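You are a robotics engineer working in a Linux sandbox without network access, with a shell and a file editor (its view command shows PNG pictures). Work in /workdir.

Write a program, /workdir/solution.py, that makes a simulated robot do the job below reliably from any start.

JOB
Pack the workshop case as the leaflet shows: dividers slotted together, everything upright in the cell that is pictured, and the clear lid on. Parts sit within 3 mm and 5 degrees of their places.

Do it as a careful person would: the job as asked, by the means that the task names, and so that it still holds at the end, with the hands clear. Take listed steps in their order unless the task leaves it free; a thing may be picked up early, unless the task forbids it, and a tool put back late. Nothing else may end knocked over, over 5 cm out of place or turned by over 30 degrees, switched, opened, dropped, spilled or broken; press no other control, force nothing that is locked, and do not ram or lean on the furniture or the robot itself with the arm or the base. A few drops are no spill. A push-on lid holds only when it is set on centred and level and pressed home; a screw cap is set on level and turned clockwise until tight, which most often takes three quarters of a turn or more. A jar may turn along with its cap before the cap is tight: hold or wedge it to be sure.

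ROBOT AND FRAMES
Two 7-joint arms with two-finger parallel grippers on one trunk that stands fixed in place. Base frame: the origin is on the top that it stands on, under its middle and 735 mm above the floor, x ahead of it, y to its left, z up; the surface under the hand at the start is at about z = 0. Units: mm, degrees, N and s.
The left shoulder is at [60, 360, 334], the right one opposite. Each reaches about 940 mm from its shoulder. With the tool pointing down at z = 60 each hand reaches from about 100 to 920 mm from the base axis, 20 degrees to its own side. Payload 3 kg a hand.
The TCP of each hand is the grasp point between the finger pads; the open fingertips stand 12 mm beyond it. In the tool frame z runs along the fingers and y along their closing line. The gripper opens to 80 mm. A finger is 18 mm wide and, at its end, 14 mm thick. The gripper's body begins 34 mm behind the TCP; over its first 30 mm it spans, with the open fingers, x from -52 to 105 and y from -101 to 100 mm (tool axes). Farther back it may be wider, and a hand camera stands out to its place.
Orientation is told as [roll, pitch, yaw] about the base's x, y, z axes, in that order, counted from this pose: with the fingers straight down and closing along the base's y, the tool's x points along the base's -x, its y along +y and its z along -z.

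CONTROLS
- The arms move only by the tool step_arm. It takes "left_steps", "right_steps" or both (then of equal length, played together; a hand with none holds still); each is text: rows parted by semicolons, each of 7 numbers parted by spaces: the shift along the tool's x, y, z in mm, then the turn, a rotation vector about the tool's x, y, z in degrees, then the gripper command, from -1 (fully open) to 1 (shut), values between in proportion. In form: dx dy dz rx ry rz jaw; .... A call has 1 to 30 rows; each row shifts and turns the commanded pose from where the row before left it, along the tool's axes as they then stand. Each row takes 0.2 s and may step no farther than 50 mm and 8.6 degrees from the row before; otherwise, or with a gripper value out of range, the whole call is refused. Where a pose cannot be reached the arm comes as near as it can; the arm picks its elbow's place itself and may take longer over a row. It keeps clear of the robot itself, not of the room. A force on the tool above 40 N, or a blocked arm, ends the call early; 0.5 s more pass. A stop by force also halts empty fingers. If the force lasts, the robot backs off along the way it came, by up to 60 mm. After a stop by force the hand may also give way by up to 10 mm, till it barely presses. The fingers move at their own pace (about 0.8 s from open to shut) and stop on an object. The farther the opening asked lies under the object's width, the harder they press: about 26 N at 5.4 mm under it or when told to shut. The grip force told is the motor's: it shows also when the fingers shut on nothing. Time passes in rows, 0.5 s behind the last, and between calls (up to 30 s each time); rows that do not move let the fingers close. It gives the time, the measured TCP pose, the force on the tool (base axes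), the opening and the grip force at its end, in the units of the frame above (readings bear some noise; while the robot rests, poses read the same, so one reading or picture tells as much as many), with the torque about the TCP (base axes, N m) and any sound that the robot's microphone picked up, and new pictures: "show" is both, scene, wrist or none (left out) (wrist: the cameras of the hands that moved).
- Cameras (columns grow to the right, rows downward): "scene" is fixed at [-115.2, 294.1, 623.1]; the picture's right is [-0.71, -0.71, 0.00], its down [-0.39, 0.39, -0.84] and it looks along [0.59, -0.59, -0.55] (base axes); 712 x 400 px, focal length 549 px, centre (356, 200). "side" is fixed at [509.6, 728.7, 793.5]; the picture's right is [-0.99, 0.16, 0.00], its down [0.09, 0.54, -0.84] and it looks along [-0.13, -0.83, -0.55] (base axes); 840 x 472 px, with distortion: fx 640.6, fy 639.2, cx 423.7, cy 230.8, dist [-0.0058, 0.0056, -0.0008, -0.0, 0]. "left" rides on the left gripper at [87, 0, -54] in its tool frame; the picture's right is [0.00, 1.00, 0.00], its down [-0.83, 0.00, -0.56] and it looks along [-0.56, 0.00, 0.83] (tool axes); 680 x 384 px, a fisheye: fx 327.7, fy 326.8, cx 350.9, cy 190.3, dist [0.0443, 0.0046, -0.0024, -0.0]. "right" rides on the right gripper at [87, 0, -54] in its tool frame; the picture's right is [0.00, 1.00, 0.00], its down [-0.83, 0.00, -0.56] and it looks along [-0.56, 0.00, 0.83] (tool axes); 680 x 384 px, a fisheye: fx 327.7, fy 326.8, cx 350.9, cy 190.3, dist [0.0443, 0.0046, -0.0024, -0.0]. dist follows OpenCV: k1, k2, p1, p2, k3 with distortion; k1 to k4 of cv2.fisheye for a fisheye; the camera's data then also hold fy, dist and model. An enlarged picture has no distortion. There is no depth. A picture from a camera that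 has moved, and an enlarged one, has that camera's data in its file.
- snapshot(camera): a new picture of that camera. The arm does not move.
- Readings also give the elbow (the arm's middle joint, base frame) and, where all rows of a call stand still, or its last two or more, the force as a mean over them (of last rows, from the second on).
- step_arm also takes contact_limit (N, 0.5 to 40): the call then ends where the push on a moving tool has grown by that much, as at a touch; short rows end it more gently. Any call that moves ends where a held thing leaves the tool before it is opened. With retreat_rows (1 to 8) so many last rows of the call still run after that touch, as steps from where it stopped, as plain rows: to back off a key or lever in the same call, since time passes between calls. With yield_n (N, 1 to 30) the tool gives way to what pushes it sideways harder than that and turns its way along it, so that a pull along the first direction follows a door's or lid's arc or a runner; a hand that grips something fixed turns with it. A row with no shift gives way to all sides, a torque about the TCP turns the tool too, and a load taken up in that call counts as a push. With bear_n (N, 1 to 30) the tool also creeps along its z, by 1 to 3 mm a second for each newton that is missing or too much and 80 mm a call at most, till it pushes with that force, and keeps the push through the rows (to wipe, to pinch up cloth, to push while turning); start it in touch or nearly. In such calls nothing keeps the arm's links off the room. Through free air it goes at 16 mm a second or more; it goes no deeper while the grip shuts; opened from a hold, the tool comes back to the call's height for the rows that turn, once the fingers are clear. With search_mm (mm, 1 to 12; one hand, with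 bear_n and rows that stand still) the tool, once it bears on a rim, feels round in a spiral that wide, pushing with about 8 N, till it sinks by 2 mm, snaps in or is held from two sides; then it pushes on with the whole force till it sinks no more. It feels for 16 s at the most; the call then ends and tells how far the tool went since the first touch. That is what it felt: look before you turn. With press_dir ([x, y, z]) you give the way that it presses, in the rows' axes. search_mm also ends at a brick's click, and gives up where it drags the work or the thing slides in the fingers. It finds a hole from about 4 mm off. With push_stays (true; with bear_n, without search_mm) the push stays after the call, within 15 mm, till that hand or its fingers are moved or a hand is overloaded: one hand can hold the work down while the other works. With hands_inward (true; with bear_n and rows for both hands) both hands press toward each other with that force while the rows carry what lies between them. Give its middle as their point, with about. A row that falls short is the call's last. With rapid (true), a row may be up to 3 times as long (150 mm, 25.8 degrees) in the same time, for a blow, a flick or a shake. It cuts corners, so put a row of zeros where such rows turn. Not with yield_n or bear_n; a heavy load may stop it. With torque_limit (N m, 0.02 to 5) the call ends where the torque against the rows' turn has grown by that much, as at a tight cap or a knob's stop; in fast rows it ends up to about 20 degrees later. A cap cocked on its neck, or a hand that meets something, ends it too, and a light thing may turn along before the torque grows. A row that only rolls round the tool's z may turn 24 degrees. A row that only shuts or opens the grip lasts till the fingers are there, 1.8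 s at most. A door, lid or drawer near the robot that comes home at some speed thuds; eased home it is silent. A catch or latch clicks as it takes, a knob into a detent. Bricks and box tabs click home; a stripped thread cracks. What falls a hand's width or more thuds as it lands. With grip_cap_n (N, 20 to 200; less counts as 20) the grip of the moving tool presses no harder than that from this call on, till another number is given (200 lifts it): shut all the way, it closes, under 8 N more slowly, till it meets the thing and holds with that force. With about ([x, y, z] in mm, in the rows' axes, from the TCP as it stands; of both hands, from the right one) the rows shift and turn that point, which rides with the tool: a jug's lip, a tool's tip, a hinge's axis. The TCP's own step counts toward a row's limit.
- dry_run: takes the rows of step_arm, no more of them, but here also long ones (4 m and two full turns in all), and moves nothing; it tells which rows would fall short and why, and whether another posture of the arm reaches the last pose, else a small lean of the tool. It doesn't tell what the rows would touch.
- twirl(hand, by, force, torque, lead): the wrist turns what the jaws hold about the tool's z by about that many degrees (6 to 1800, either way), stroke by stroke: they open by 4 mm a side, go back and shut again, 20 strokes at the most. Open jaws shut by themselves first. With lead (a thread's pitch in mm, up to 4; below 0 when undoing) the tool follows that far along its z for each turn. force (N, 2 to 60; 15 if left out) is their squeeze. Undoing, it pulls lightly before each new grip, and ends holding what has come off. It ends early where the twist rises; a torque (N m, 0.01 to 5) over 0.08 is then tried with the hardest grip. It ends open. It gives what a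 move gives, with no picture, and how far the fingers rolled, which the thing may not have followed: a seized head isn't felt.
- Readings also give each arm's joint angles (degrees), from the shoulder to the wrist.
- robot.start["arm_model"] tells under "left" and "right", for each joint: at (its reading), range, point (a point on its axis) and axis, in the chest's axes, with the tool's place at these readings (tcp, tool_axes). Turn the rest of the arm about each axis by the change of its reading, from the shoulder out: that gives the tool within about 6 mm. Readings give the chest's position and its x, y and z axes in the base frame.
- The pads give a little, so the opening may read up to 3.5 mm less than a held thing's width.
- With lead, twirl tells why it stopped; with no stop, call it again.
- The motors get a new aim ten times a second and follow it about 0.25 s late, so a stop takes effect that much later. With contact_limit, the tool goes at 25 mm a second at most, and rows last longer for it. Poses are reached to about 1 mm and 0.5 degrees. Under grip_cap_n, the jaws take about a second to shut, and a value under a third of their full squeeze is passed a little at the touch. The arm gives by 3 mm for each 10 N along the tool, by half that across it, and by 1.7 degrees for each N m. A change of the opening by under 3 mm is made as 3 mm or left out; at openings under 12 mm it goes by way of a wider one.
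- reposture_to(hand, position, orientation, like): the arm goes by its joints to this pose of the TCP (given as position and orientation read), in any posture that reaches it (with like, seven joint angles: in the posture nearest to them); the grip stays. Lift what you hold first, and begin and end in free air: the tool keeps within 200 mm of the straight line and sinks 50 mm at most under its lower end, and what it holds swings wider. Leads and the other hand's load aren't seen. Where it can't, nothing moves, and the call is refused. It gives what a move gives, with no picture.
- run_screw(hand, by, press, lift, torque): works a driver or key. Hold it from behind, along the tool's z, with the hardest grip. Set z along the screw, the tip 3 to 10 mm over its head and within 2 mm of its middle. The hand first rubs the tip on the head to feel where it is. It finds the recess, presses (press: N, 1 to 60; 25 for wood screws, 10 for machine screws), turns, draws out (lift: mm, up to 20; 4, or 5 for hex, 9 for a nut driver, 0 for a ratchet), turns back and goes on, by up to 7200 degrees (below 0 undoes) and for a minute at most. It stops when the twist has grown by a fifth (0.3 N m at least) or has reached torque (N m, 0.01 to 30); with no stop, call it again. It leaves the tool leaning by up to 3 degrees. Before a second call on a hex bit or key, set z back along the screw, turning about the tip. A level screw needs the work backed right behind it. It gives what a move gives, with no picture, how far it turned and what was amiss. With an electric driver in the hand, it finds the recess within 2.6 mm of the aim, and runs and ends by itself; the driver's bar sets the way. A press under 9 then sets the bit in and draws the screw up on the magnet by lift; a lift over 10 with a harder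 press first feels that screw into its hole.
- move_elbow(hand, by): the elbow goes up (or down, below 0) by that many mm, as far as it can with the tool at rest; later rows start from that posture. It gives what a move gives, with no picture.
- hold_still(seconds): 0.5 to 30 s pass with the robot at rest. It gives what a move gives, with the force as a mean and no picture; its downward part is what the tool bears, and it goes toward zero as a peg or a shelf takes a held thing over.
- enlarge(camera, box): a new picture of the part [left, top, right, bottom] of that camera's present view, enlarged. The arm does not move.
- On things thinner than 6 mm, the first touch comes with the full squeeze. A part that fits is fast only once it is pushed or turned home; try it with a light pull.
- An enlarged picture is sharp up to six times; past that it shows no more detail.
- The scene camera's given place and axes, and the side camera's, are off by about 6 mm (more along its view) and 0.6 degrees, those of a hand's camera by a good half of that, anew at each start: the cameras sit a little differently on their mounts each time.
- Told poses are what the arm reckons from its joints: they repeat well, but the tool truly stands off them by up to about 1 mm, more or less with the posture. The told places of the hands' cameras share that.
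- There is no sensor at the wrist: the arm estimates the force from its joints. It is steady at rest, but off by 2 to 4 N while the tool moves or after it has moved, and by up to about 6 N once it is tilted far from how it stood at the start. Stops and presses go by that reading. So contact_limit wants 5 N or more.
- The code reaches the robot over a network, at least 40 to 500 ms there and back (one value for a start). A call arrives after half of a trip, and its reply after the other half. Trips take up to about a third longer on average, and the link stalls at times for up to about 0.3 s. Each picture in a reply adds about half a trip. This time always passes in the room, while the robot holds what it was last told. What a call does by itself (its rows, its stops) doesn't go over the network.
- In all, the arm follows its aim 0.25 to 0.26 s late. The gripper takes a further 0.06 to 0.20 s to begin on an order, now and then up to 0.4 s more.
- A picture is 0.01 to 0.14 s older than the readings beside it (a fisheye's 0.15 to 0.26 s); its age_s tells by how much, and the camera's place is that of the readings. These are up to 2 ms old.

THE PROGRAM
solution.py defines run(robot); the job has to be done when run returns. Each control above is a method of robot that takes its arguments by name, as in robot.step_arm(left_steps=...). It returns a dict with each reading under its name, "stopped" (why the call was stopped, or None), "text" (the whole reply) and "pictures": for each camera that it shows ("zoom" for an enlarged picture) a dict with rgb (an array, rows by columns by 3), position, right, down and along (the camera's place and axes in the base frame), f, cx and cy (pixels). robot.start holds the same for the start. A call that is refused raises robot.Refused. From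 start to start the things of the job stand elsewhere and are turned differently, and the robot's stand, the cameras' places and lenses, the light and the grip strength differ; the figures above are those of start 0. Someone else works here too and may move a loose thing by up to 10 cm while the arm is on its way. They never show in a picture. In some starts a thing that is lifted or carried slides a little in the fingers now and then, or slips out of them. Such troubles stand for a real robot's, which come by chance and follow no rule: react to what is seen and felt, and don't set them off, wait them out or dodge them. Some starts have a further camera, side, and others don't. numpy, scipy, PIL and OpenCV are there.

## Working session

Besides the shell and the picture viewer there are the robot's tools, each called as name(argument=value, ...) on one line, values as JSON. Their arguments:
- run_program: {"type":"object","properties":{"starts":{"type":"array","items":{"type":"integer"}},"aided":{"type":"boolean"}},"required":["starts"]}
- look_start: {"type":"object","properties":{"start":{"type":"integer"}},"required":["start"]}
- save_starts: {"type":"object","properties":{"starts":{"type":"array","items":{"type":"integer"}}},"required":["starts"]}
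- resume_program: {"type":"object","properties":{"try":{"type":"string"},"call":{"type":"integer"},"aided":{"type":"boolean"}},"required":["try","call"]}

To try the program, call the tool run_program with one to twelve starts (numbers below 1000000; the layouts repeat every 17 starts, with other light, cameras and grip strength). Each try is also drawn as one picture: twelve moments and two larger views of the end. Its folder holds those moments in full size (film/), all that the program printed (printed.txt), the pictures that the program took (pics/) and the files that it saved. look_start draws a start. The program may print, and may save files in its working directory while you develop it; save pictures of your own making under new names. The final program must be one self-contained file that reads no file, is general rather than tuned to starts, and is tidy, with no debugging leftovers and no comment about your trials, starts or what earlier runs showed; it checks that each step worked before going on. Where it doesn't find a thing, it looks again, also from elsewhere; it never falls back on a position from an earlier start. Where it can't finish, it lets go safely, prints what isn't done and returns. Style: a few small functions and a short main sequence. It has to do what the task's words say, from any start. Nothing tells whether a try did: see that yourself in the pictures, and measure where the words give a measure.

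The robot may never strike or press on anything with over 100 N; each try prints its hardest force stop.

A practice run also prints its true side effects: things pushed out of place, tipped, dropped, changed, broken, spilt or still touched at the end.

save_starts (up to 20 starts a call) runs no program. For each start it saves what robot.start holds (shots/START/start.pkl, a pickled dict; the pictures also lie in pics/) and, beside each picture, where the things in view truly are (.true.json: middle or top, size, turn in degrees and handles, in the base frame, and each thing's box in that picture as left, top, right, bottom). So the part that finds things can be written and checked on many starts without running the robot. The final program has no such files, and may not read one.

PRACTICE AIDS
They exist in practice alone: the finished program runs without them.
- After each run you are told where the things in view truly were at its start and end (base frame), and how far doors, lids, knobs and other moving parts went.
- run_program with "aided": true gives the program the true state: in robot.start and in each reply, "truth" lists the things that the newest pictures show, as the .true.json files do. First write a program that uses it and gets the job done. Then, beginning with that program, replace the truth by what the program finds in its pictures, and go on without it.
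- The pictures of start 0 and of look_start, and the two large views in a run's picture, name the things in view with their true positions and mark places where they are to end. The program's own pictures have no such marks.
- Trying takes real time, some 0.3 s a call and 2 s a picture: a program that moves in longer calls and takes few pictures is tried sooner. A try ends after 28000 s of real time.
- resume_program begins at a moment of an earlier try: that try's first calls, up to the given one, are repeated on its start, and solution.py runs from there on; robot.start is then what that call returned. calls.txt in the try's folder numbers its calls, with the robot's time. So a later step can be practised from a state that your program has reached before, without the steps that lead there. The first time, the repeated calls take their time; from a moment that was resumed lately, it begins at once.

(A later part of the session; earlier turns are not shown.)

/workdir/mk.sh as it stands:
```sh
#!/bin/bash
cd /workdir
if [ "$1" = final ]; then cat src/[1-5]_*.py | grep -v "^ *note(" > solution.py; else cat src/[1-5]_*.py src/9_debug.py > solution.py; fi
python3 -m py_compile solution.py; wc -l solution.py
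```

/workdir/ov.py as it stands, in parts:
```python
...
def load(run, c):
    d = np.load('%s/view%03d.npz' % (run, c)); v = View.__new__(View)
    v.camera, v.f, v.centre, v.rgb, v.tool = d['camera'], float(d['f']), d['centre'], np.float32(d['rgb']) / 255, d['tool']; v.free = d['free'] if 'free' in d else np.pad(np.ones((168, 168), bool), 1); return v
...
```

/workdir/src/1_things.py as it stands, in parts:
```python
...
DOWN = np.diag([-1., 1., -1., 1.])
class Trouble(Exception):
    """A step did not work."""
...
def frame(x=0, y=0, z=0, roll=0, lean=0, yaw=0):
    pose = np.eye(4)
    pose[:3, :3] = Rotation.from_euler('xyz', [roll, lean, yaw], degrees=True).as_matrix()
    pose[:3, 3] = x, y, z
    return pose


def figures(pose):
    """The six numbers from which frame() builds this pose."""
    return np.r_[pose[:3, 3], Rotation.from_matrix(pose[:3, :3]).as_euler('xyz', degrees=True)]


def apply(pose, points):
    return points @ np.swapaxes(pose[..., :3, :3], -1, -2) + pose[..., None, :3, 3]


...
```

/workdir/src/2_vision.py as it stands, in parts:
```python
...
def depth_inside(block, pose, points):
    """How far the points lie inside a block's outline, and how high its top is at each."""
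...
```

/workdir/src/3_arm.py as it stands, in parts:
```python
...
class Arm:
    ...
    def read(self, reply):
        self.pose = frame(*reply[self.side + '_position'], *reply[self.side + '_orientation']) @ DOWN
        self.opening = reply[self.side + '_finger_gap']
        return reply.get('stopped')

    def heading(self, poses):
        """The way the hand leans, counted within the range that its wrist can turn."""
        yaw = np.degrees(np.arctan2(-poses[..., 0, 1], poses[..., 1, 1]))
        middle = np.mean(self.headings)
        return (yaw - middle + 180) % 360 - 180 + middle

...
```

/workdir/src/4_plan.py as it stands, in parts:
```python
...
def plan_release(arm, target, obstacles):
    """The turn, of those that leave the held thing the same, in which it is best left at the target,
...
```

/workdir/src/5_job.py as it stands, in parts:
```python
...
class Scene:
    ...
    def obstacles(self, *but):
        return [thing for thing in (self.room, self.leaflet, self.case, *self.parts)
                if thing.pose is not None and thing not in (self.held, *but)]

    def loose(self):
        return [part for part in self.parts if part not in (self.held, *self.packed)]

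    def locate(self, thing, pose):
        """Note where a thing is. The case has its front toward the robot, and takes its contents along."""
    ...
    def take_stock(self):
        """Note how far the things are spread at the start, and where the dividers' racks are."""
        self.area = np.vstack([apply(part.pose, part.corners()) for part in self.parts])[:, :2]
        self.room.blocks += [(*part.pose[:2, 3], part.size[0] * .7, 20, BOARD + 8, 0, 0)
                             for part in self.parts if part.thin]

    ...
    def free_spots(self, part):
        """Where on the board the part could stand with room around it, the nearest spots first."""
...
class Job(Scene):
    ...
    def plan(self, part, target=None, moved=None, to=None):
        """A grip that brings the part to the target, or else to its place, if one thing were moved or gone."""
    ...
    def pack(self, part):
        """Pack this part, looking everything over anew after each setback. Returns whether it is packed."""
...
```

```bash
cd /workdir && cat src/5_job.py src/9_debug.py
```

```text
# ---------------------------------------------------------------- what is where

def apart(thing, a, b):
    """How far the thing lies from itself in the two poses: sideways and in height."""
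    gaps = apply(a, thing.corners()) - apply(b, thing.corners())
    sideways = norm((a - b)[:2, 3]) if thing.round else norm(gaps[:, :2], axis=1).max()
    return sideways, np.abs(gaps[:, 2]).max()


def find(views, thing, others=(), slack=STANDING, lifts=(0,)):
    """Find the thing anywhere over the board, standing on it or lifted by so much; None if it is not there."""
    pose, score = max((search(views, thing, (350, -370), (210, 320), BOARD + thing.size[2] + lift, None, others)
                       for lift in lifts), key=itemgetter(1))
    view = min(views, key=lambda v: norm(v.camera[:2, 3] - pose[:2, 3]) - 1000 * v.share(thing, pose))
    pose, support = fit(view, thing, pose, slack)
    return pose if score + support > .7 and score > .25 else None


def refind(view, thing, span, slack=STANDING, lifts=(0,)):
    """Measure the thing within span of where it is expected; None if it is not there."""
    pose, support = fit(view, thing, thing.pose, slack)
    if support < .8:
        *middle, top, _, _, yaw = figures(thing.pose)
        yaws = yaw + min(3, 180 / norm(thing.size[:2])) * np.arange(-span // 4, span // 4 + 1)
        start, _ = max((search([view], thing, middle, span, top + lift, [yaw] if thing.round else yaws)
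                        for lift in lifts), key=itemgetter(1))
        pose, support = max((pose, support), fit(view, thing, start, slack), key=itemgetter(1))
    return pose if support > .4 else None


class Scene:
    held = None

    def __init__(self):
        self.case, self.parts, self.leaflet, self.room = make_case(), make_parts(), make_leaflet(), make_room()
        self.lid, self.packed, self.area = self.parts[-1], [], None

    def obstacles(self, *but):
        return [thing for thing in (self.room, self.leaflet, self.case, *self.parts)
                if thing.pose is not None and thing not in (self.held, *but)]

    def loose(self):
        return [part for part in self.parts if part not in (self.held, *self.packed)]

    def locate(self, thing, pose):
        """Note where a thing is. The case has its front toward the robot, and takes its contents along."""
        if pose is None:
            raise Trouble(f'the {thing.name} is not where it was looked for')
        if thing is self.case:
            pose = pose if pose[0, 1] > 0 else pose @ frame(yaw=180)
            for part in self.packed:
                part.pose = pose @ inv(thing.pose) @ part.pose
        thing.pose = pose

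    def take_stock(self):
        """Note how far the things are spread at the start, and where the dividers' racks are."""
        self.area = np.vstack([apply(part.pose, part.corners()) for part in self.parts])[:, :2]
        self.room.blocks += [(*part.pose[:2, 3], part.size[0] * .7, 20, BOARD + 8, 0, 0)
                             for part in self.parts if part.thin]

    def case_seen(self, view):
        """The case and its contents as one thing, without the edges that are hidden in this view."""
        case, edges, coloured = copy(self.case), [self.case.edges], [False] * len(self.case.edges)
        for part in self.packed:
            own = part.edges[part.edges[:, 4] != 0] if part.thin else part.edges
            pose = inv(self.case.pose) @ part.pose
            edges.append(np.c_[apply(pose, own[:, :3]), own[:, 3:] @ pose[:3, :3].T].round(2))
            coloured += [not part.thin] * len(own)
        boxes = [part.box(raised(part.pose, -1)) for part in self.packed if not part.thin]
        clear = view.past(boxes, apply(case.pose, np.vstack(edges)[:, :3]))
        case.edges, case.coloured = np.vstack(edges)[clear], np.array(coloured)[clear]
        case.pose = frame(*case.pose[:2, 3], BOARD + case.size[2], yaw=figures(case.pose)[5])
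        case.tint = brightness if boxes else WOOD
        return case

    def settle(self, part, pose, tolerance=3.3):
        """Note where a part that is let go has come to rest; if that is its place, it is packed."""
        self.locate(part, pose)
        seat = self.case.pose @ part.place
        x, y, _, _, _, yaw = figures(inv(seat) @ pose)
        level_pose, turn = seat @ frame(x, y, yaw=yaw), (yaw + part.symmetry / 2) % part.symmetry - part.symmetry / 2
        note('result', np.array([x, y, turn, apart(part, pose, level_pose)[1]]))
        if np.hypot(x, y) < tolerance and (part.round or abs(turn) < 6) and apart(part, pose, level_pose)[1] < 6:
            part.pose = seat if part.thin else level_pose
            self.packed.append(part)

    def has_room(self, thing, pose, margin):
        """Whether the thing could stand there with this margin all round."""
        x, y = (np.linspace(-half, half, int(half)) for half in np.divide(thing.size[:2], 2) + margin)
        ground = apply(pose, np.dstack(np.meshgrid(x, y, 0)).reshape(-1, 3))
        covers = (depth_inside(block, other.pose, ground)
                  for other in self.obstacles(thing, *self.packed) for block in other.blocks)
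        return not any(np.any((inside > -1) & (top > BOARD + 1)) for inside, top in covers)

    def free_spots(self, part):
        """Where on the board the part could stand with room around it, the nearest spots first."""
        yaw = figures(self.case.pose)[5]
        half = np.abs(apply(frame(yaw=yaw), part.corners())[:, :2]).max(0)
        spots = product(*(np.arange(low, high, 12) for low, high in
                          zip(self.area.min(0) + half, self.area.max(0) - half)))
        for spot in sorted(spots, key=lambda s: norm(s - part.pose[:2, 3])):
            pose = frame(*spot, BOARD + part.size[2], yaw=yaw)
            if self.has_room(part, pose, 11 if part.small else 3):
                yield pose


# ---------------------------------------------------------------- fitting parts in

def slot_in(arm, seat):
    """Set a divider on the rim beside its grooves, sweep it across them end by end, and press it home."""
    def goal(along, across, lift):
        return seat @ frame(along, across, lift) @ inv(arm.grip)

    def height():
        return (inv(seat) @ arm.pose @ arm.grip)[2, 3]

    arm.go(goal(0, -2.5, CASE_DEPTH + 4))
    if not arm.move(goal(0, -2.5, CASE_DEPTH - 5), step=1, contact_limit=6):
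        return False
    rim = height()
    note('rim', figures(inv(seat) @ arm.pose @ arm.grip))
    corners = [(1.2, -2.5), (1.2, 2.5), (-1.2, 2.5), (-1.2, -2.5)] * 2
    arm.move(*[goal(*corner, rim - 1 - (k + 1) // 2) for k, corner in enumerate(corners)],
             goal(0, 0, rim - 6), step=1)
    for _ in range(2):
        arm.move(goal(0, 0, rim - CASE_DEPTH - 4), step=2.5, contact_limit=8)
        stop = height()
        note('sunk', rim - stop)
        if rim - stop > CASE_DEPTH - 2.5:
            return True
        arm.move(*[goal(x, y / 2, stop - 1 - k / 2) for k, (x, y) in enumerate(corners)], goal(0, 0, stop), step=1)
    return False


def level(arm, case, place):
    """Press a divider that has swung in the fingers on the wall that runs along it, so that it is level again."""
    wall = place.copy()
    wall[:2, 3] = (0, 57.5) if arm.load.size[0] > 200 else (np.copysign(113.5, place[0, 3]), 0)
    wall = raised(case @ wall, CASE_DEPTH)
    arm.go(raised(wall, 25) @ inv(arm.grip))
    if arm.move(raised(wall, -12) @ inv(arm.grip), step=3, contact_limit=12):
        x, y, _, _, _, yaw = figures(arm.pose @ arm.grip)
        arm.grip = inv(arm.pose) @ frame(x, y, wall[2, 3], yaw=yaw)
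    arm.go(raised(arm.pose, 30))


def lower_in(arm, seat, drop):
    """Lower a part to its seat, or as near to it as the fingers get; wiggle it if it meets an edge."""
    for wiggle in (1.5, 0):
        arm.move(raised(seat, drop or -3) @ inv(arm.grip), step=3, contact_limit=6)
        note('left', figures(inv(seat) @ arm.pose @ arm.grip), drop)
        if (arm.pose @ arm.grip - seat)[2, 3] < drop + 3:
            return True
        if wiggle:
            corners = wiggle * np.array([(1, 1), (-1, 1), (-1, -1), (1, -1), (1, 1), (0, 0)])
            arm.move(*[frame(x, y, -1.5) @ arm.pose for x, y in corners], step=1)
    return False


# ---------------------------------------------------------------- the job

class Job(Scene):
    def __init__(self, robot):
        super().__init__()
        self.right = Arm(robot, 'right', (60, -360, 334), (-135, 135), frame(420, -540, 450), (420, -380, 230),
                         ((0, 16), (-55, 36), (55, 36)))
        self.left = Arm(robot, 'left', (60, 360, 334), (-275, 55), frame(400, 250, 360, yaw=-90), (400, -150, 230),
                        ((-90, 4), (-180, 8), (-260, 28)))
        self.refused, self.surveys, self.setbacks, self.setbacks_at_pick = robot.Refused, 0, 0, 0

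    @property
    def holder(self):
        return next((arm for arm in (self.left, self.right) if arm.load), None)

    @property
    def held(self):
        return self.holder and self.holder.load

    def use(self, arm):
        """Get the other arm out of the way."""
        other = self.left if arm is self.right else self.right
        if norm((other.pose - other.rest)[:3, 3]) > 10:
            other.travel(other.rest, self.obstacles())

    def prepare(self, arm):
        self.use(arm)
        if not arm.calibrated:
            self.calibrate(arm)

    def overview(self, ys):
        """Pictures of the board from above, each time from a slightly different place."""
        self.use(self.right)
        x, shift = ((425, 0), (455, 35), (405, -35))[self.surveys % 3]
        views = []
        for y in np.add(ys, shift):
            self.right.travel(frame(x, y, 310, lean=28) @ DOWN, self.obstacles())
            views.append(self.right.look(np.array([(110, y - 230, 40), (590, y + 230, 40)])))
        return views

    def survey(self):
        """Look the whole board over and note where everything is."""
        self.surveys += 1
        if not self.right.calibrated:
            self.locate(self.case, find(self.overview([-370]), self.case, (), ROUGHLY, (-6, 0, 6)))
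            self.calibrate(self.right)
        views = self.overview([-540, -370, -200])
        if self.leaflet.pose is None:
            self.leaflet.pose = search(views, self.leaflet, (550, -370), 80, 0, np.arange(-15, 15, .5))[0]
        self.locate(self.case, refind(views[1], self.case_seen(views[1]), 110))
        found = [self.case]
        for part in self.loose():
            pose = find(views, part, found)
            if pose is not None or self.area is None:
                self.locate(part, pose)
                found.append(part)
            else:
                self.look_in_case(part, views[1])
        if self.area is None:
            self.take_stock()

    def look_in_case(self, part, view):
        """Look for a part that is not on the board at its place, or on top of what is packed."""
        placed = copy(part)
        placed.pose = self.case.pose @ part.place
        pose = refind(view, placed, 12, LOOSELY, range(0, 50, 7))
        note('lost', part.name, pose is None)
        if pose is not None:
            self.settle(part, pose)

    def find_case(self, arm):
        """Measure the case from close by; returns the view and how far the case has moved."""
        view, expected = arm.look(apply(self.case.pose, self.case.corners())), self.case.pose
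        self.locate(self.case, refind(view, self.case_seen(view), 8))
        return view, apart(self.case, self.case.pose, expected)[0]

    def calibrate(self, arm):
        """Work out how the hand's camera sits from how it sees the case from three sides."""
        seen = []
        for yaw, lean in arm.outlooks:
            pose = frame(*self.case.pose[:3, 3], 0, lean, yaw) @ DOWN
            pose = pose @ frame(*-apply(arm.eye, np.array([[0, 0, 230 + 10 * self.setbacks]]))[0])
            arm.travel(arm.nearest_clear(pose, self.obstacles()), self.obstacles())
            view = arm.look(apply(self.case.pose, self.case.corners(15)))
            pose = refind(view, self.case_seen(view), 20, ROUGHLY, range(-12, 13, 3))
            if pose is None:
                raise Trouble('the case is not where it was')
            seen.append((view.camera, inv(view.camera) @ pose))

        def misfit(x):
            case = frame(x[6], x[7], BOARD + self.case.size[2], yaw=x[8])
            errors = [figures(inv(case) @ camera @ frame(*x[:6]) @ pose) for camera, pose in seen]
            return np.r_[(errors / np.repeat((.4, .1), 3)).ravel(), x[:6] / np.repeat((4, .5), 3)]

        result = least_squares(misfit, np.r_[np.zeros(6), figures(pose)[[0, 1, 5]]])
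        note('mount', result.x[:6], np.abs(result.fun).max())
        if np.abs(result.fun).max() > 5:
            raise Trouble('the views of the case do not agree')
        arm.mount, arm.calibrated = frame(*result.x[:6]), True

    def plan_draw(self):
        """The arm that can draw a case that stands too near outward, its first pose, and how far; or None."""
        shifts = range(int(CASE_DISTANCE - self.case.pose[0, 3]), 8, -2)
        shift = next((s for s in shifts if self.has_room(self.case, self.case.pose @ frame(y=s), 4)), 0)
        for arm, lean in product((self.right, self.left), range(0, 53, 4)) if shift else ():
            start = self.case.pose @ frame(y=38, yaw=90) @ grip_pose(lean, 0, 12)
            if not arm.load and arm.reaches(start) and headroom(start, 42, self.obstacles()) > 0:
                return arm, start, shift

    def draw_case(self, arm, start, shift):
        """Draw the case outward with two fingers behind its far wall."""
        self.prepare(arm)
        arm.gap = 42
        arm.travel(raised(start, 40), self.obstacles())
        if self.find_case(arm)[1] > 4 or arm.move(start, step=5, contact_limit=7):
            raise Trouble('the fingers do not get into the case')
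        arm.move(frame(*self.case.pose[:3, 1] * (8 + shift)) @ start, step=3)
        arm.go(frame(x=-6) @ arm.pose, frame(-6, 0, 40) @ arm.pose)
        self.locate(self.case, self.case.pose @ frame(y=shift))
        self.find_case(arm)

    def pick(self, part, plan):
        arm, grip = plan.arm, frame(yaw=plan.twist) @ plan.grip
        self.prepare(arm)
        arm.gap = plan.gap
        arm.travel(raised(part.pose @ grip, 50), self.obstacles())
        expected = part.pose
        self.locate(part, refind(arm.look(apply(part.pose, part.corners(12))), part, 12))
        if apart(part, part.pose, expected)[0] > 5:
            raise Trouble(f'the {part.name} has been moved')
        arm.go(raised(part.pose @ grip, 45))
        arm.move(part.pose @ grip, step=5, contact_limit=7)
        if (arm.pose - part.pose @ grip)[2, 3] > 3:
            raise Trouble(f'something is in the way of the {part.name}')
        self.setbacks_at_pick = self.setbacks
        arm.grasp(part, part.pose @ frame(yaw=plan.twist))

    def sight(self, arm):
        """Measure how the held part sits in the fingers, and where the case is. Returns whether that worked."""
        part = copy(arm.load)
        outline = apply(arm.grip, part.corners(8))
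        outline[:, 0] = np.maximum(outline[:, 0], -40)
        view = arm.look(apply(arm.pose, outline), at_load=True)
        if not arm.holds():
            raise Trouble(f'the {part.name} has left the hand')
        part.pose = arm.pose @ arm.grip
        pose = refind(view, part, 12, HELD if part.small else HELD_LEVEL, (0,) if part.thin else (0, -4, -8))
        if pose is not None:
            arm.grip = inv(arm.pose) @ pose
        if self.find_case(arm)[1] > 6:
            raise Trouble('the case has been moved')
        return pose is not None

    def put_in(self, arm, turn, drop):
        """Bring the held part over its place, aim it from two heights, and fit it in."""
        part = arm.load
        place = part.place @ turn
        entry = max(part.size[2] - place[2, 3], drop)

        def goal(lift):
            return raised(self.case.pose @ place, lift) @ inv(arm.grip)

        def fits(bias):
            for lift in (8, 4):
                if not self.sight(arm):
                    return False
                arm.go(goal(entry + lift))
            seat, drop = self.case.pose @ place, drop_heights(part, goal(0), self.obstacles())
            if part.thin:
                return slot_in(arm, seat @ frame(bias))
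            return drop < entry + 4 and lower_in(arm, seat, drop)

        self.use(arm)
        arm.travel(goal(entry + 30), self.obstacles())
        for bias in (0, .8, -.8):
            if fits(bias):
                return self.let_go_in_case(arm)
            arm.go(raised(arm.pose, (goal(entry + 30) - arm.pose)[2, 3]))
            if part.thin:
                level(arm, self.case.pose, place)
            arm.go(goal(entry + 30))
        raise Trouble(f'the {part.name} does not go in')

    def let_go_in_case(self, arm):
        """Let go of the part, the lid after a firm push, and see whether it lies in its place."""
        part = arm.load
        if part is self.lid:
            arm.move(*[raised(arm.pose, -9)] * 3, arm.pose, step=1.5)
        place = inv(self.case.pose) @ arm.pose @ arm.grip
        place = frame(*part.place[:3, 3], yaw=figures(place)[5])
        part.pose = self.case.pose @ place
        arm.release()
        view = arm.look(apply(part.pose, part.corners())) if part is self.lid else self.find_case(arm)[0]
        part.pose = self.case.pose @ place
        self.settle(part, refind(view, part, 8, LOOSELY, range(0, 30, 7)))

    def plan(self, part, target=None, moved=None, to=None):
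        """A grip that brings the part to the target, or else to its place, if one thing were moved or gone."""
        obstacles, start = self.obstacles(part, moved), part.pose
        if moved is part:
            start = to
        elif to is not None:
            obstacles.append(copy(moved))
            obstacles[-1].pose = to
        arms = (self.left, self.right) if part.size[0] > 200 else (self.right, self.left)
        target = self.case.pose @ part.place if target is None else target
        return plan_grip(arms, part, start, target, obstacles, variety=4 * max(self.setbacks - 1, 0))

    def shifts(self, part):
        """Things that can be gripped, each with the spots from which the part is nearer to being packed."""
        movable = [thing for thing in self.loose() if not thing.thin and self.plan(thing, thing.pose)]
        movable.sort(key=lambda thing: norm((thing.pose - part.pose)[:2, 3]))
        for target, thing in product((None, part.pose), movable):
            if target is None if thing is part else self.plan(part, target, thing):
                yield thing, (spot for spot in self.free_spots(thing) if self.plan(part, target, thing, spot))
        for thing in movable:
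            if thing is not part and norm((thing.pose - part.pose)[:2, 3]) < 150:
                yield thing, (spot for spot in self.free_spots(thing) if norm((spot - part.pose)[:2, 3]) > 200)

    def make_way(self, part):
        """Shift the part to where it can be gripped better, or a thing that keeps the hand from it."""
        for thing, spots in self.shifts(part):
            for spot in spots:
                plan = self.plan(thing, spot)
                if plan:
                    self.pick(thing, plan)
                    return self.set_down(plan.arm, [spot])
        raise Trouble(f'no grip brings the {part.name} to its place')

    def set_down(self, arm, spots=()):
        """Set the held part down on the board, at one of these spots or else at the nearest free one."""
        part = arm.load
        for spot in chain(spots, self.free_spots(part)):
            turn, drop = plan_release(arm, spot, self.obstacles()) or (None, np.inf)
            if drop < 1:
                self.use(arm)
                arm.travel(raised(spot @ turn, 52) @ inv(arm.grip), self.obstacles())
                arm.move(raised(spot @ turn, -3) @ inv(arm.grip), step=3, contact_limit=6)
                if (arm.pose @ arm.grip - spot)[2, 3] > 8:
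                    raise Trouble(f'something is in the way where the {part.name} was to stand')
                part.pose = spot @ turn
                return arm.release()
        raise Trouble(f'there is no room to set the {part.name} down')

    def advance(self, part):
        """One step that brings the part to its place, or at least nearer to it."""
        arm, draw = self.holder, self.plan_draw()
        if draw and self.setbacks < 4:
            self.draw_case(*draw)
        elif arm:
            way = arm.load is part and plan_release(arm, self.case.pose @ part.place, self.obstacles())
            if way and not (part.small and self.setbacks > self.setbacks_at_pick + 1):
                self.put_in(arm, *way)
            else:
                self.set_down(arm)
        elif plan := self.plan(part):
            self.pick(part, plan)
        else:
            self.settle(part, part.pose, tolerance=5)
            if part not in self.packed:
                self.make_way(part)

    def withdraw(self):
        """Raise both hands clear; one that has lost its load opens first."""
        for arm in (self.left, self.right):
            if arm.load and not arm.holds():
                arm.load = None
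                arm.set_gap(20)
            arm.move(raised(arm.pose, max(140 - arm.pose[2, 3], 0)))

    def pack(self, part):
        """Pack this part, looking everything over anew after each setback. Returns whether it is packed."""
        self.setbacks, unsure = 0, self.area is None
        for _ in range(40):
            if part in self.packed or self.setbacks > 9:
                break
            try:
                if unsure:
                    self.withdraw()
                    self.survey()
                else:
                    self.advance(part)
                unsure = False
            except (Trouble, self.refused) as trouble:
                print(trouble)
                self.setbacks, unsure = self.setbacks + 1, True
        return part in self.packed

    def stand_clear(self):
        """Set down what is still held, and bring both hands to rest."""
        for _ in range(3):
            try:
                self.withdraw()
                if self.holder:
                    self.set_down(self.holder)
                self.use(self.left)
                return self.use(self.right)
            except (Trouble, self.refused) as trouble:
                print(trouble)


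def run(robot):
    job = Job(robot)
    for part in job.parts:
        if not job.pack(part):
            break
    job.stand_clear()
    missing = [part.name for part in job.parts if part not in job.packed]
    print('Not packed: ' + ', '.join(missing) if missing else 'The case is packed and its lid is on.')


# DEBUG
import pickle, time, traceback
np.set_printoptions(precision=2, suppress=True, linewidth=220)
LOG = []; CALLS = []; TRUTH = {}; OUT = open('log.txt', 'w'); N = [0]; NOW = [0]; JOB = []
def say(*a): print(*a, file=OUT, flush=True)
def note(*a): say('   note', *[round(x, 1) if isinstance(x, float) else x for x in a])
TN = {'case': 'workshop case', 'lid': 'clear lid'}
def tr(thing, pose):
    w = TN.get(thing.name, thing.name).split()
    c = [t for t in TRUTH.get('t', []) if w[0] in t['name'] and w[-1] in t['name']]
    if not c: return ''
    t = min(c, key=lambda t: norm(np.array(t['centre'][:2]) - pose[:2, 3]))
    return 'TRUE %s top %s yaw %s tilt %s' % (t['centre'][:2], t['foot_top_z'][1], t['yaw'], t['tilt'])
class Proxy:
    def __init__(s, r): s.r = r; s.start = r.start; s.Refused = r.Refused
    def __getattr__(s, n):
        def f(**k):
            r = getattr(s.r, n)(**k); N[0] += 1; CALLS.append((n, k, {a: b for a, b in r.items() if a != 'pictures'})); NOW[0] = r.get('t', NOW[0])
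            if r.get('truth') and r.get('pictures'):
                t = r['truth']; TRUTH['t'] = t['things'] if isinstance(t, dict) else t
            if r.get('stopped'): say('   !stop call', N[0], r['stopped'][:230])
            for line in r.get('text', '').split('\n'):
                if any(w in line for w in ('sound', 'heard', 'microphone', 'click', 'thud', 'out of reach', 'short by')): say('   !text call', N[0], line[:190])
            return r
        return f
_fit = fit
def fit(view, thing, pose, slack, window=3):
    p, s = _fit(view, thing, pose, slack, window); views = [view]
    LOG.append(dict(call=views[0].call, calls=[v.call for v in views], name=thing.name, camera=views[0].camera, start=pose, pose=p, slack=slack, support=s))
    if not QUIET[0]: say('   fit', views[0].call, thing.name, figures(p), 'd', figures(inv(pose) @ p), 'sup %.2f' % s, 'score %.2f' % SCORE[0], tr(thing, p))
    LOG[-1].update(score=SCORE[0], true=tr(thing, p), quiet=QUIET[0]); SCORE[0] = 0
    return p, s
_search = search
def search(views, thing, *a, **k):
    p, s = _search(views, thing, *a, **k)
    SCORE[0] = max(SCORE[0], s)
    return p, s
QUIET = [0]; SCORE = [0]
_look = Arm.look
def look(s, *a, **k):
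    v = _look(s, *a, **k); v.call = N[0]; v.tool = s.pose
    np.savez_compressed('view%03d.npz' % N[0], rgb=np.uint8(v.rgb * 255 + .5), camera=v.camera, f=v.f, centre=v.centre, tool=s.pose, free=v.free)
    return v
Arm.look = look
def wrap(name, quiet=0):
    old = getattr(Job, name)
    def new(s, *a, **k):
        d = []
        for x in a:
            if isinstance(x, Thing): d.append(x.name)
            if isinstance(x, Arm): d.append('%s %s gap %.1f' % (x.side, x.load and x.load.name, x.opening))
            if isinstance(x, Plan):
                g = x.grip; d.append('%s yaw %.0f lean %.0f off %s twist %s gap %s' % (x.arm.side, x.arm.heading(a[0].pose @ g), figures(g @ DOWN)[4], g[:3, 3], x.twist, x.gap))
        if name == 'put_in': d.append('yaw %.0f drop %.1f' % (a[0].heading(s.case.pose @ a[0].load.place @ a[1] @ inv(a[0].grip)), a[2]))
        if name != 'advance': say('%s [call %d t %.0f]' % (name, N[0], NOW[0]), *d)
        QUIET[0] += quiet
        try: r = old(s, *a, **k)
        except Trouble as t:
            if name in ('advance', 'survey'): say('   TROUBLE call', N[0], t)
            raise
        finally: QUIET[0] -= quiet
        if name == 'survey': say('    ', '; '.join('%s %s' % (p.name[:8], figures(p.pose)[[0, 1, 5]].round(1)) for p in [s.leaflet, s.case] + s.parts if p not in s.packed))
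        return r
    setattr(Job, name, new)
for n_ in ('calibrate', 'pick', 'put_in', 'set_down', 'make_way', 'advance', 'draw_case'): wrap(n_)
wrap('survey', 1)
_run = run
def run(robot):
    t0 = time.time()
    try: _run(Proxy(robot))
    except Exception: say(traceback.format_exc()); print('EXC', traceback.format_exc()[-200:])
    finally: pickle.dump(LOG, open('log.pkl', 'wb')); pickle.dump(CALLS, open('calls.pkl', 'wb')); say('END t', NOW[0], 'calls', N[0], 'real %.0f' % (time.time() - t0))
```

```bash
cd /workdir && cat mc.py tb.sh lg.sh && ./mk.sh && ls runs | tail -30
```

```text
"""offline planner check: mc.py n seed [move]"""
import time, sys, pickle, random
exec(''.join(open(f'src/{n}.py').read() for n in ('1_things', '2_vision', '3_arm', '4_plan', '5_job')))
note = lambda *a: None
class Rb: pass
START = pickle.load(open('shots/0/start.pkl', 'rb'))
B = {0: (307, -370, 0), 1: (250, -363, 1), 2: (287, -369, 1.3), 3: (298, -374, 1.6), 4: (263, -375, 1.9), 5: (290, -375, .9)}
LF = {0: (544, -371, 0), 1: (521, -373, 5.5), 2: (545, -370, 0), 3: (545, -370, 0), 4: (527, -362, -2), 5: (546, -393, 0)}
N = dict(zip(['case', 'long divider', 's0', 's1', 's2', 'pink cube', 'yellow cube', 'green cube', 'blue cube', 'timer', 'pin tub', 'red roll', 'magnet tub', 'green roll', 'lid'],
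 [(307,-370,90),(402,-205,0),(457,-105,0),(457,-155,0),(322,-155,0),(492,-550,0),(327,-632,0),(242,-550,0),(492,-632,0),(327,-550,-90),(409,-632,0),(409,-550,0),(232,-102,0),(242,-632,0),(467,-370,-90)]))
class Sim(Job):
    def use(s, arm): pass
    def draw_case_out(s):
        shifts = range(int(CASE_DISTANCE - s.case.pose[0, 3]), 8, -2)
        shift = next((k for k in shifts if s.has_room(s.case, s.case.pose @ frame(y=k), 5)), 0)
        for arm, lean in product((s.right, s.left), range(0, 53, 4)) if shift else ():
            start, end = (s.case.pose @ frame(y=y, yaw=90) @ grip_pose(lean, 0, 12) for y in (38, 45.5 + shift))
            if not arm.load and arm.reaches(np.array([start, end])).all() and headroom(start, 42, s.obstacles()) > 0:
                s.locate(s.case, s.case.pose @ frame(y=shift)); s.out.append("DRAW %s %d %d" % (arm.side, lean, shift)); return
    def pick(s, part, plan):
        arm = plan.arm; arm.pose = part.pose @ frame(yaw=plan.twist) @ plan.grip; arm.load = part; arm.grip = inv(plan.grip)
        s.out.append('%s %s ψ%.0f θ%.0f' % (part.name[:7], arm.side[0], arm.heading(arm.pose), figures(arm.pose @ DOWN)[4])); s.tick()
    def put_in(s, arm, turn, drop):
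        p = arm.load; p.pose = s.case.pose @ p.place @ turn; s.packed.append(p); arm.load = None
        s.out[-1] += '→%.0f d%.0f' % (arm.heading(p.pose @ inv(arm.grip)), drop); s.tick()
    def set_down(s, arm, spots=()):
        part = arm.load
        if part.width < 5: s.out.append('DIVIDER DOWN'); raise Trouble('divider')
        for spot in chain(spots, s.free_spots(part)):
            turn, drop = plan_release(arm, spot, s.obstacles()) or (None, np.inf)
            if drop < 1: part.pose = spot @ turn; arm.load = None; s.out[-1] += '→ASIDE%s' % spot[:2, 3].round(); return
        raise Trouble('no room')
    def tick(s):
        s.n += 1
        if s.n != s.when: return
        for _ in range(300):
            th = random.choice([s.case] * 3 + [t for t in s.loose() if t.width > 5])
            a, d = random.uniform(0, 6.283), random.uniform(28, 100)
            pose = frame(d * np.cos(a), d * np.sin(a)) @ th.pose @ frame(yaw=random.uniform(-4, 4))
            g = np.array(list(product(np.linspace(-.5, .5, 60) * (th.size[0] + 6), np.linspace(-.5, .5, 30) * (th.size[1] + 6), [0]))); g = apply(pose, g)
            loc = apply(inv(s.board), g)
            if np.any(np.abs(loc[:, 0] - 60) > 175) or np.any(np.abs(loc[:, 1]) > 320): continue
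            if any(np.any(depth_inside((0, 0, *o.size[:2], 0, 0, 0), o.pose, g)[0] >= 0) for o in [s.case] + s.loose() if o is not th): continue
            if np.any(depth_inside(s.leaflet.blocks[0], s.leaflet.pose, g)[0] >= 0): continue
            s.locate(th, pose); s.out.append('<%s to %s>' % (th.name, pose[:2, 3].round())); return
def trial(lay, when):
    rb = Rb(); rb.start = START; j = Sim(rb); j.out = []; j.n = 0; j.when = when; k = 0
    j.board = frame(*B[lay][:2], yaw=B[lay][2])
    for th in [j.case] + j.parts:
        n = N[th.name] if th.name in N else N['s%d' % k]; k += th.name not in N
        th.pose = j.board @ frame(n[0] - 307, n[1] + 370, 8 + th.size[2], yaw=n[2] + 180 * (th is j.case))
    j.leaflet.pose = frame(*LF[lay][:2], yaw=LF[lay][2]); j.area = np.vstack([apply(t.pose, t.corners()) for t in [j.case] + j.parts])[:, :2]
    j.n = -1; j.tick()
    for p in j.parts:
        for _ in range(5):
            try: j.draw_case_out(); j.pack(p)
            except Trouble as t: j.out.append('TROUBLE ' + str(t)); return False, j.out
            if p in j.packed: break
        else: j.out.append('LOOP ' + p.name); return False, j.out
    return True, j.out
if __name__ == '__main__':
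    if len(sys.argv) == 1:
        for lay in range(6):
            t0 = time.time(); ok, out = trial(lay, -5); print(lay, ok, '; '.join(out), '%.0fs' % (time.time() - t0))
    else:
        random.seed(int(sys.argv[2])); bad = 0
        for i in range(int(sys.argv[1])):
            lay = random.choice([0] * 6 + [1, 2, 3, 4, 5]); t0 = time.time(); ok, out = trial(lay, random.choice([0, 0, 1, 1, 2] + list(range(28))))
            if not ok or time.time() - t0 > 25: bad += not ok; print(i, 'L', lay, ok, [o for o in out if o[0] == '<'], out[-3:], '%.0fs' % (time.time() - t0), flush=True)
        print('bad', bad)
#!/bin/bash
# tb.sh run before after [max]: log round the troubles
grep -v "!stop.*changed by as much" runs/$1/log.txt | grep -m ${4:-3} -B ${2:-4} -A ${3:-1} "TROUBLE\|Traceback" | sed -E 's/ +/ /g; s/\[ /[/g' | cut -c1-200
#!/bin/bash
# lg.sh run [from-pattern]: short log
sed -n "/${2:-^pick}/,\$p" runs/$1*/log.txt | grep -v "^  File\|^    \|!stop.*changed by as much" | sed -E 's/ +/ /g; s/\[ /[/g; s/ d \[[^]]*\]//' | cut -c1-190
1116 solution.py
011_start6
011_start7
011_start8
011_start9
012_start6
013_start6
014_start6
015_start6
016_start6
016_start7
017_start6
017_start7
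018_start7
019_start1
019_start4
019_start8
020_start1
021_start1
022_start1
022_start10
022_start11
022_start12
022_start13
022_start2
022_start3
022_start4
022_start5
022_start9
023_start1
024_start1
```

```bash
cd /workdir && ls -la runs/023_start1 runs/024_start1 | head -40; cat > mc.py <<'EOF'
"""offline planner check: mc.py [n seed]"""
import time, sys, pickle, random
exec(''.join(open(f'src/{n}.py').read() for n in ('1_things', '2_vision', '3_arm', '4_plan', '5_job')))
note = lambda *a: None
class Rb:
    class Refused(Exception): pass
START = pickle.load(open('shots/0/start.pkl', 'rb'))
B = {0: (307, -370, 0), 1: (250, -363, 1), 2: (287, -369, 1.3), 3: (298, -374, 1.6), 4: (263, -375, 1.9), 5: (290, -375, .9)}
LF = {0: (544, -371, 0), 1: (521, -373, 5.5), 2: (545, -370, 0), 3: (545, -370, 0), 4: (527, -362, -2), 5: (546, -393, 0)}
N = dict(zip(['case', 'long divider', 's0', 's1', 's2', 'pink cube', 'yellow cube', 'green cube', 'blue cube', 'timer', 'pin tub', 'red roll', 'magnet tub', 'green roll', 'lid'],
 [(307,-370,90),(402,-205,0),(457,-105,0),(457,-155,0),(322,-155,0),(492,-550,0),(327,-632,0),(242,-550,0),(492,-632,0),(327,-550,-90),(409,-632,0),(409,-550,0),(232,-102,0),(242,-632,0),(467,-370,-90)]))
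class Sim(Job):
    def use(s, arm): pass
    def withdraw(s): pass
    def survey(s): pass
    def draw_case(s, arm, start, shift):
        s.locate(s.case, s.case.pose @ frame(y=shift)); s.out.append("DRAW %s %d" % (arm.side, shift))
    def pick(s, part, plan):
        if s.tick(part): raise Trouble('moved')
        arm = plan.arm; arm.pose = part.pose @ frame(yaw=plan.twist) @ plan.grip; arm.load = part; arm.grip = inv(plan.grip)
        s.setbacks_at_pick = s.setbacks
        s.out.append('%s %s ψ%.0f θ%.0f' % (part.name[:7], arm.side[0], arm.heading(arm.pose), figures(arm.pose @ DOWN)[4]))
    def put_in(s, arm, turn, drop):
        if s.tick(s.case): raise Trouble('case moved')
        p = arm.load; p.pose = s.case.pose @ p.place @ turn; s.packed.append(p); arm.load = None
        s.out[-1] += '→%.0f d%.0f' % (arm.heading(p.pose @ inv(arm.grip)), drop)
    def set_down(s, arm, spots=()):
        part = arm.load
        if part.thin: s.out.append('DIVIDER DOWN'); raise RuntimeError('divider')
        for spot in chain(spots, s.free_spots(part)):
            turn, drop = plan_release(arm, spot, s.obstacles()) or (None, np.inf)
            if drop < 1: part.pose = spot @ turn; arm.load = None; s.out[-1] += '→ASIDE%s' % spot[:2, 3].round(); return
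        raise Trouble('no room')
    def tick(s, nxt):
        s.n += 1
        if s.n != s.when: return
        for _ in range(300):
            th = random.choice([nxt] * 20 + [s.case] + [t for t in s.loose() if not t.thin])
            if th.thin: continue
            a, d = random.uniform(0, 6.283), random.uniform(28, 100)
            pose = frame(d * np.cos(a), d * np.sin(a)) @ th.pose @ frame(yaw=random.uniform(-s.turn, s.turn) * (1 if th.small else .3))
            g = np.array(list(product(np.linspace(-.5, .5, 60) * (th.size[0] + 10), np.linspace(-.5, .5, 30) * (th.size[1] + 10), [0]))); g = apply(pose, g)
            loc = apply(inv(s.board), g)
            if np.any(np.abs(loc[:, 0] - 60) > 175) or np.any(np.abs(loc[:, 1]) > 320): continue
            if any(np.any(depth_inside((0, 0, *o.size[:2], 0, 0, 0), o.pose, g)[0] >= 0) for o in [s.case] + s.loose() if o is not th): continue
            if np.any(depth_inside(s.leaflet.blocks[0], s.leaflet.pose, g)[0] >= 0): continue
            s.locate(th, pose); s.out.append('<%s to %s>' % (th.name, figures(pose)[[0, 1, 5]].round())); return True
def setup(lay, when):
    rb = Rb(); rb.start = START; j = Sim(rb); j.out = []; j.n = 0; j.when = when; k = 0; j.turn = 15
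    j.board = frame(*B[lay][:2], yaw=B[lay][2])
    for th in [j.case] + j.parts:
        n = N[th.name] if th.name in N else N['s%d' % k]; k += th.name not in N
        th.pose = j.board @ frame(n[0] - 307, n[1] + 370, 8 + th.size[2], yaw=n[2] + 180 * (th is j.case))
    j.leaflet.pose = frame(*LF[lay][:2], yaw=LF[lay][2]); j.take_stock()
    return j
def finish(j):
    import io, contextlib
    for p in j.parts:
        f = io.StringIO()
        try:
            with contextlib.redirect_stdout(f): ok = j.pack(p)
        except RuntimeError: ok = False
        if not ok: j.out.append('FAIL ' + f.getvalue()[-100:]); return False, j.out
    return True, j.out
if __name__ == '__main__':
    if len(sys.argv) == 1:
        for lay in range(6):
            t0 = time.time(); ok, out = finish(setup(lay, -5)); print(lay, ok, '; '.join(out), '%.0fs' % (time.time() - t0))
        j = setup(1, -5); y = j.parts[5]; y.pose = frame(291, -617, 54, yaw=1); t0 = time.time(); ok, out = finish(j); print('deadlock', ok, '; '.join(out), '%.0fs' % (time.time() - t0))
    else:
        random.seed(int(sys.argv[2])); bad = 0
        for i in range(int(sys.argv[1])):
            lay = random.choice([0] * 6 + [1, 2, 3, 4, 5]); t0 = time.time(); ok, out = finish(setup(lay, random.choice(range(1, 29))))
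            if not ok or time.time() - t0 > 25: bad += not ok; print(i, 'L', lay, ok, [o for o in out if o[0] == '<'], out[-3:], '%.0fs' % (time.time() - t0), flush=True)
        print('bad', bad)
EOF
OMP_NUM_THREADS=1 timeout 560 python3 mc.py
```

```text
runs/023_start1:
total 1592
drwxr-xr-x  4 agent agent    4096 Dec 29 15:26 .
drwxr-xr-x 49 agent agent    4096 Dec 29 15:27 ..
-rw-r--r--  1 agent agent   41432 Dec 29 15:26 calls.pkl
-rw-r--r--  1 agent agent     776 Jan  1  1970 calls.txt
drwxr-xr-x  2 agent agent    4096 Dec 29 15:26 film
-rw-r--r--  1 agent agent 1499363 Jan  1  1970 film.png
-rw-r--r--  1 agent agent       5 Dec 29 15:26 log.pkl
-rw-r--r--  1 agent agent    1887 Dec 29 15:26 log.txt
drwxr-xr-x  2 agent agent    4096 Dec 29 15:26 pics
-rw-r--r--  1 agent agent       0 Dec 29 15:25 printed.txt
-rw-r--r--  1 agent agent   49486 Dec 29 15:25 solution.py

runs/024_start1:
total 1308
drwxr-xr-x  4 agent agent    4096 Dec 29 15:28 .
drwxr-xr-x 49 agent agent    4096 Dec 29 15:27 ..
-rw-r--r--  1 agent agent   31543 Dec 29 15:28 calls.pkl
-rw-r--r--  1 agent agent    2583 Jan  1  1970 calls.txt
drwxr-xr-x  2 agent agent    4096 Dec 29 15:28 film
-rw-r--r--  1 agent agent 1224668 Jan  1  1970 film.png
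-rw-r--r--  1 agent agent       5 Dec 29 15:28 log.pkl
-rw-r--r--  1 agent agent    1131 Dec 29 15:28 log.txt
drwxr-xr-x  2 agent agent    4096 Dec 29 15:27 pics
-rw-r--r--  1 agent agent       0 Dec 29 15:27 printed.txt
-rw-r--r--  1 agent agent   50208 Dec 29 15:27 solution.py
0 True long di l ψ-180 θ16→-270 d0; short d r ψ0 θ16→-0 d0; short d r ψ0 θ16→-0 d0; short d r ψ0 θ16→-0 d0; pink cu r ψ0 θ16→-0 d0; yellow  r ψ90 θ36→90 d0; green c r ψ0 θ16→-0 d16; blue cu r ψ-90 θ0→ASIDE[ 496. -620.]; blue cu r ψ-90 θ4→-0 d16; pin tub r ψ60 θ36→15 d0; timer r ψ0 θ24→-0 d18; red rol r ψ0 θ24→-0 d28; magnet  r ψ-30 θ20→-30 d0; green r r ψ60 θ36→30 d6; lid l ψ-270 θ24→-270 d0 10s
1 True DRAW right 25; long di l ψ-179 θ16→-269 d0; short d r ψ1 θ16→1 d0; short d r ψ1 θ16→1 d0; short d r ψ1 θ16→1 d0; pink cu r ψ1 θ16→1 d0; yellow  r ψ-89 θ0→ASIDE[ 422. -554.]; yellow  r ψ91 θ20→1 d16; green c r ψ1 θ32→1 d16; blue cu r ψ91 θ28→-89 d0; pin tub r ψ61 θ28→31 d1; timer r ψ1 θ32→1 d16; red rol r ψ1 θ32→1 d28; magnet  r ψ-14 θ28→-14 d0; green r r ψ46 θ52→46 d13; lid l ψ-269 θ16→-269 d0 14s
2 True long di l ψ-179 θ16→-269 d0; short d r ψ1 θ16→1 d0; short d r ψ1 θ16→1 d0; short d r ψ1 θ16→1 d0; pink cu r ψ1 θ16→1 d0; yellow  r ψ91 θ32→1 d16; green c r ψ1 θ20→1 d16; blue cu r ψ84 θ28→-89 d0; pin tub r ψ61 θ32→31 d1; timer r ψ1 θ28→1 d18; red rol r ψ1 θ28→1 d28; magnet  r ψ1 θ24→1 d0; green r r ψ46 θ44→46 d6; lid l ψ-269 θ16→-269 d0 5s
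3 True long di l ψ-178 θ16→-268 d0; short d r ψ2 θ16→2 d0; short d r ψ2 θ16→2 d0; short d r ψ2 θ16→2 d0; pink cu r ψ2 θ16→2 d0; yellow  r ψ92 θ36→2 d16; green c r ψ2 θ16→2 d16; blue cu r ψ-88 θ0→ASIDE[ 480. -638.]; blue cu r ψ92 θ40→-88 d0; pin tub r ψ62 θ36→17 d0; timer r ψ2 θ28→2 d18; red rol r ψ-13 θ24→-13 d28; magnet  r ψ-28 θ20→-28 d0; green r r ψ62 θ40→47 d5; lid l ψ-268 θ20→-268 d0 10s
4 True DRAW right 22; long di l ψ-178 θ16→-268 d0; short d r ψ2 θ16→2 d0; short d r ψ2 θ16→2 d0; short d r ψ2 θ16→2 d0; pink cu r ψ2 θ16→2 d0; yellow  r ψ85 θ32→2 d16; green c r ψ2 θ28→2 d16; blue cu r ψ92 θ36→-88 d0; pin tub r ψ62 θ36→17 d0; timer r ψ2 θ28→2 d18; red rol r ψ2 θ28→2 d28; magnet  r ψ2 θ24→2 d0; green r r ψ-88 θ0→ASIDE[ 203. -627.]; green r r ψ47 θ44→47 d6; lid l ψ-268 θ16→-268 d0 6s
5 True long di l ψ-179 θ16→-269 d0; short d r ψ1 θ16→1 d0; short d r ψ1 θ16→1 d0; short d r ψ1 θ16→1 d0; pink cu r ψ1 θ16→1 d0; yellow  r ψ91 θ36→1 d15; green c r ψ1 θ20→1 d16; blue cu r ψ-89 θ0→ASIDE[ 475. -626.]; blue cu r ψ98 θ24→-89 d0; pin tub r ψ61 θ36→16 d0; timer r ψ1 θ28→1 d18; red rol r ψ1 θ28→1 d28; magnet  r ψ1 θ24→1 d0; green r r ψ61 θ52→61 d13; lid l ψ-269 θ20→-269 d0 9s
deadlock True DRAW right 25; long di l ψ-179 θ16→-269 d0; short d r ψ1 θ16→1 d0; short d r ψ1 θ16→1 d0; short d r ψ1 θ16→1 d0; pink cu r ψ1 θ16→1 d0; pin tub r ψ46 θ48→ASIDE[ 362. -626.]; yellow  r ψ84 θ16→1 d16; green c r ψ1 θ32→1 d16; blue cu r ψ91 θ28→-89 d0; pin tub r ψ61 θ32→31 d1; timer r ψ1 θ32→1 d16; red rol r ψ1 θ32→1 d28; magnet  r ψ-14 θ28→-14 d0; green r r ψ46 θ52→46 d13; lid l ψ-269 θ16→-269 d0 9s
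```

```bash
cd /workdir && (OMP_NUM_THREADS=1 nohup python3 mc.py 150 1 > v/mc1.txt 2>&1 &) ; ./mk.sh
```

```text
1116 solution.py
```

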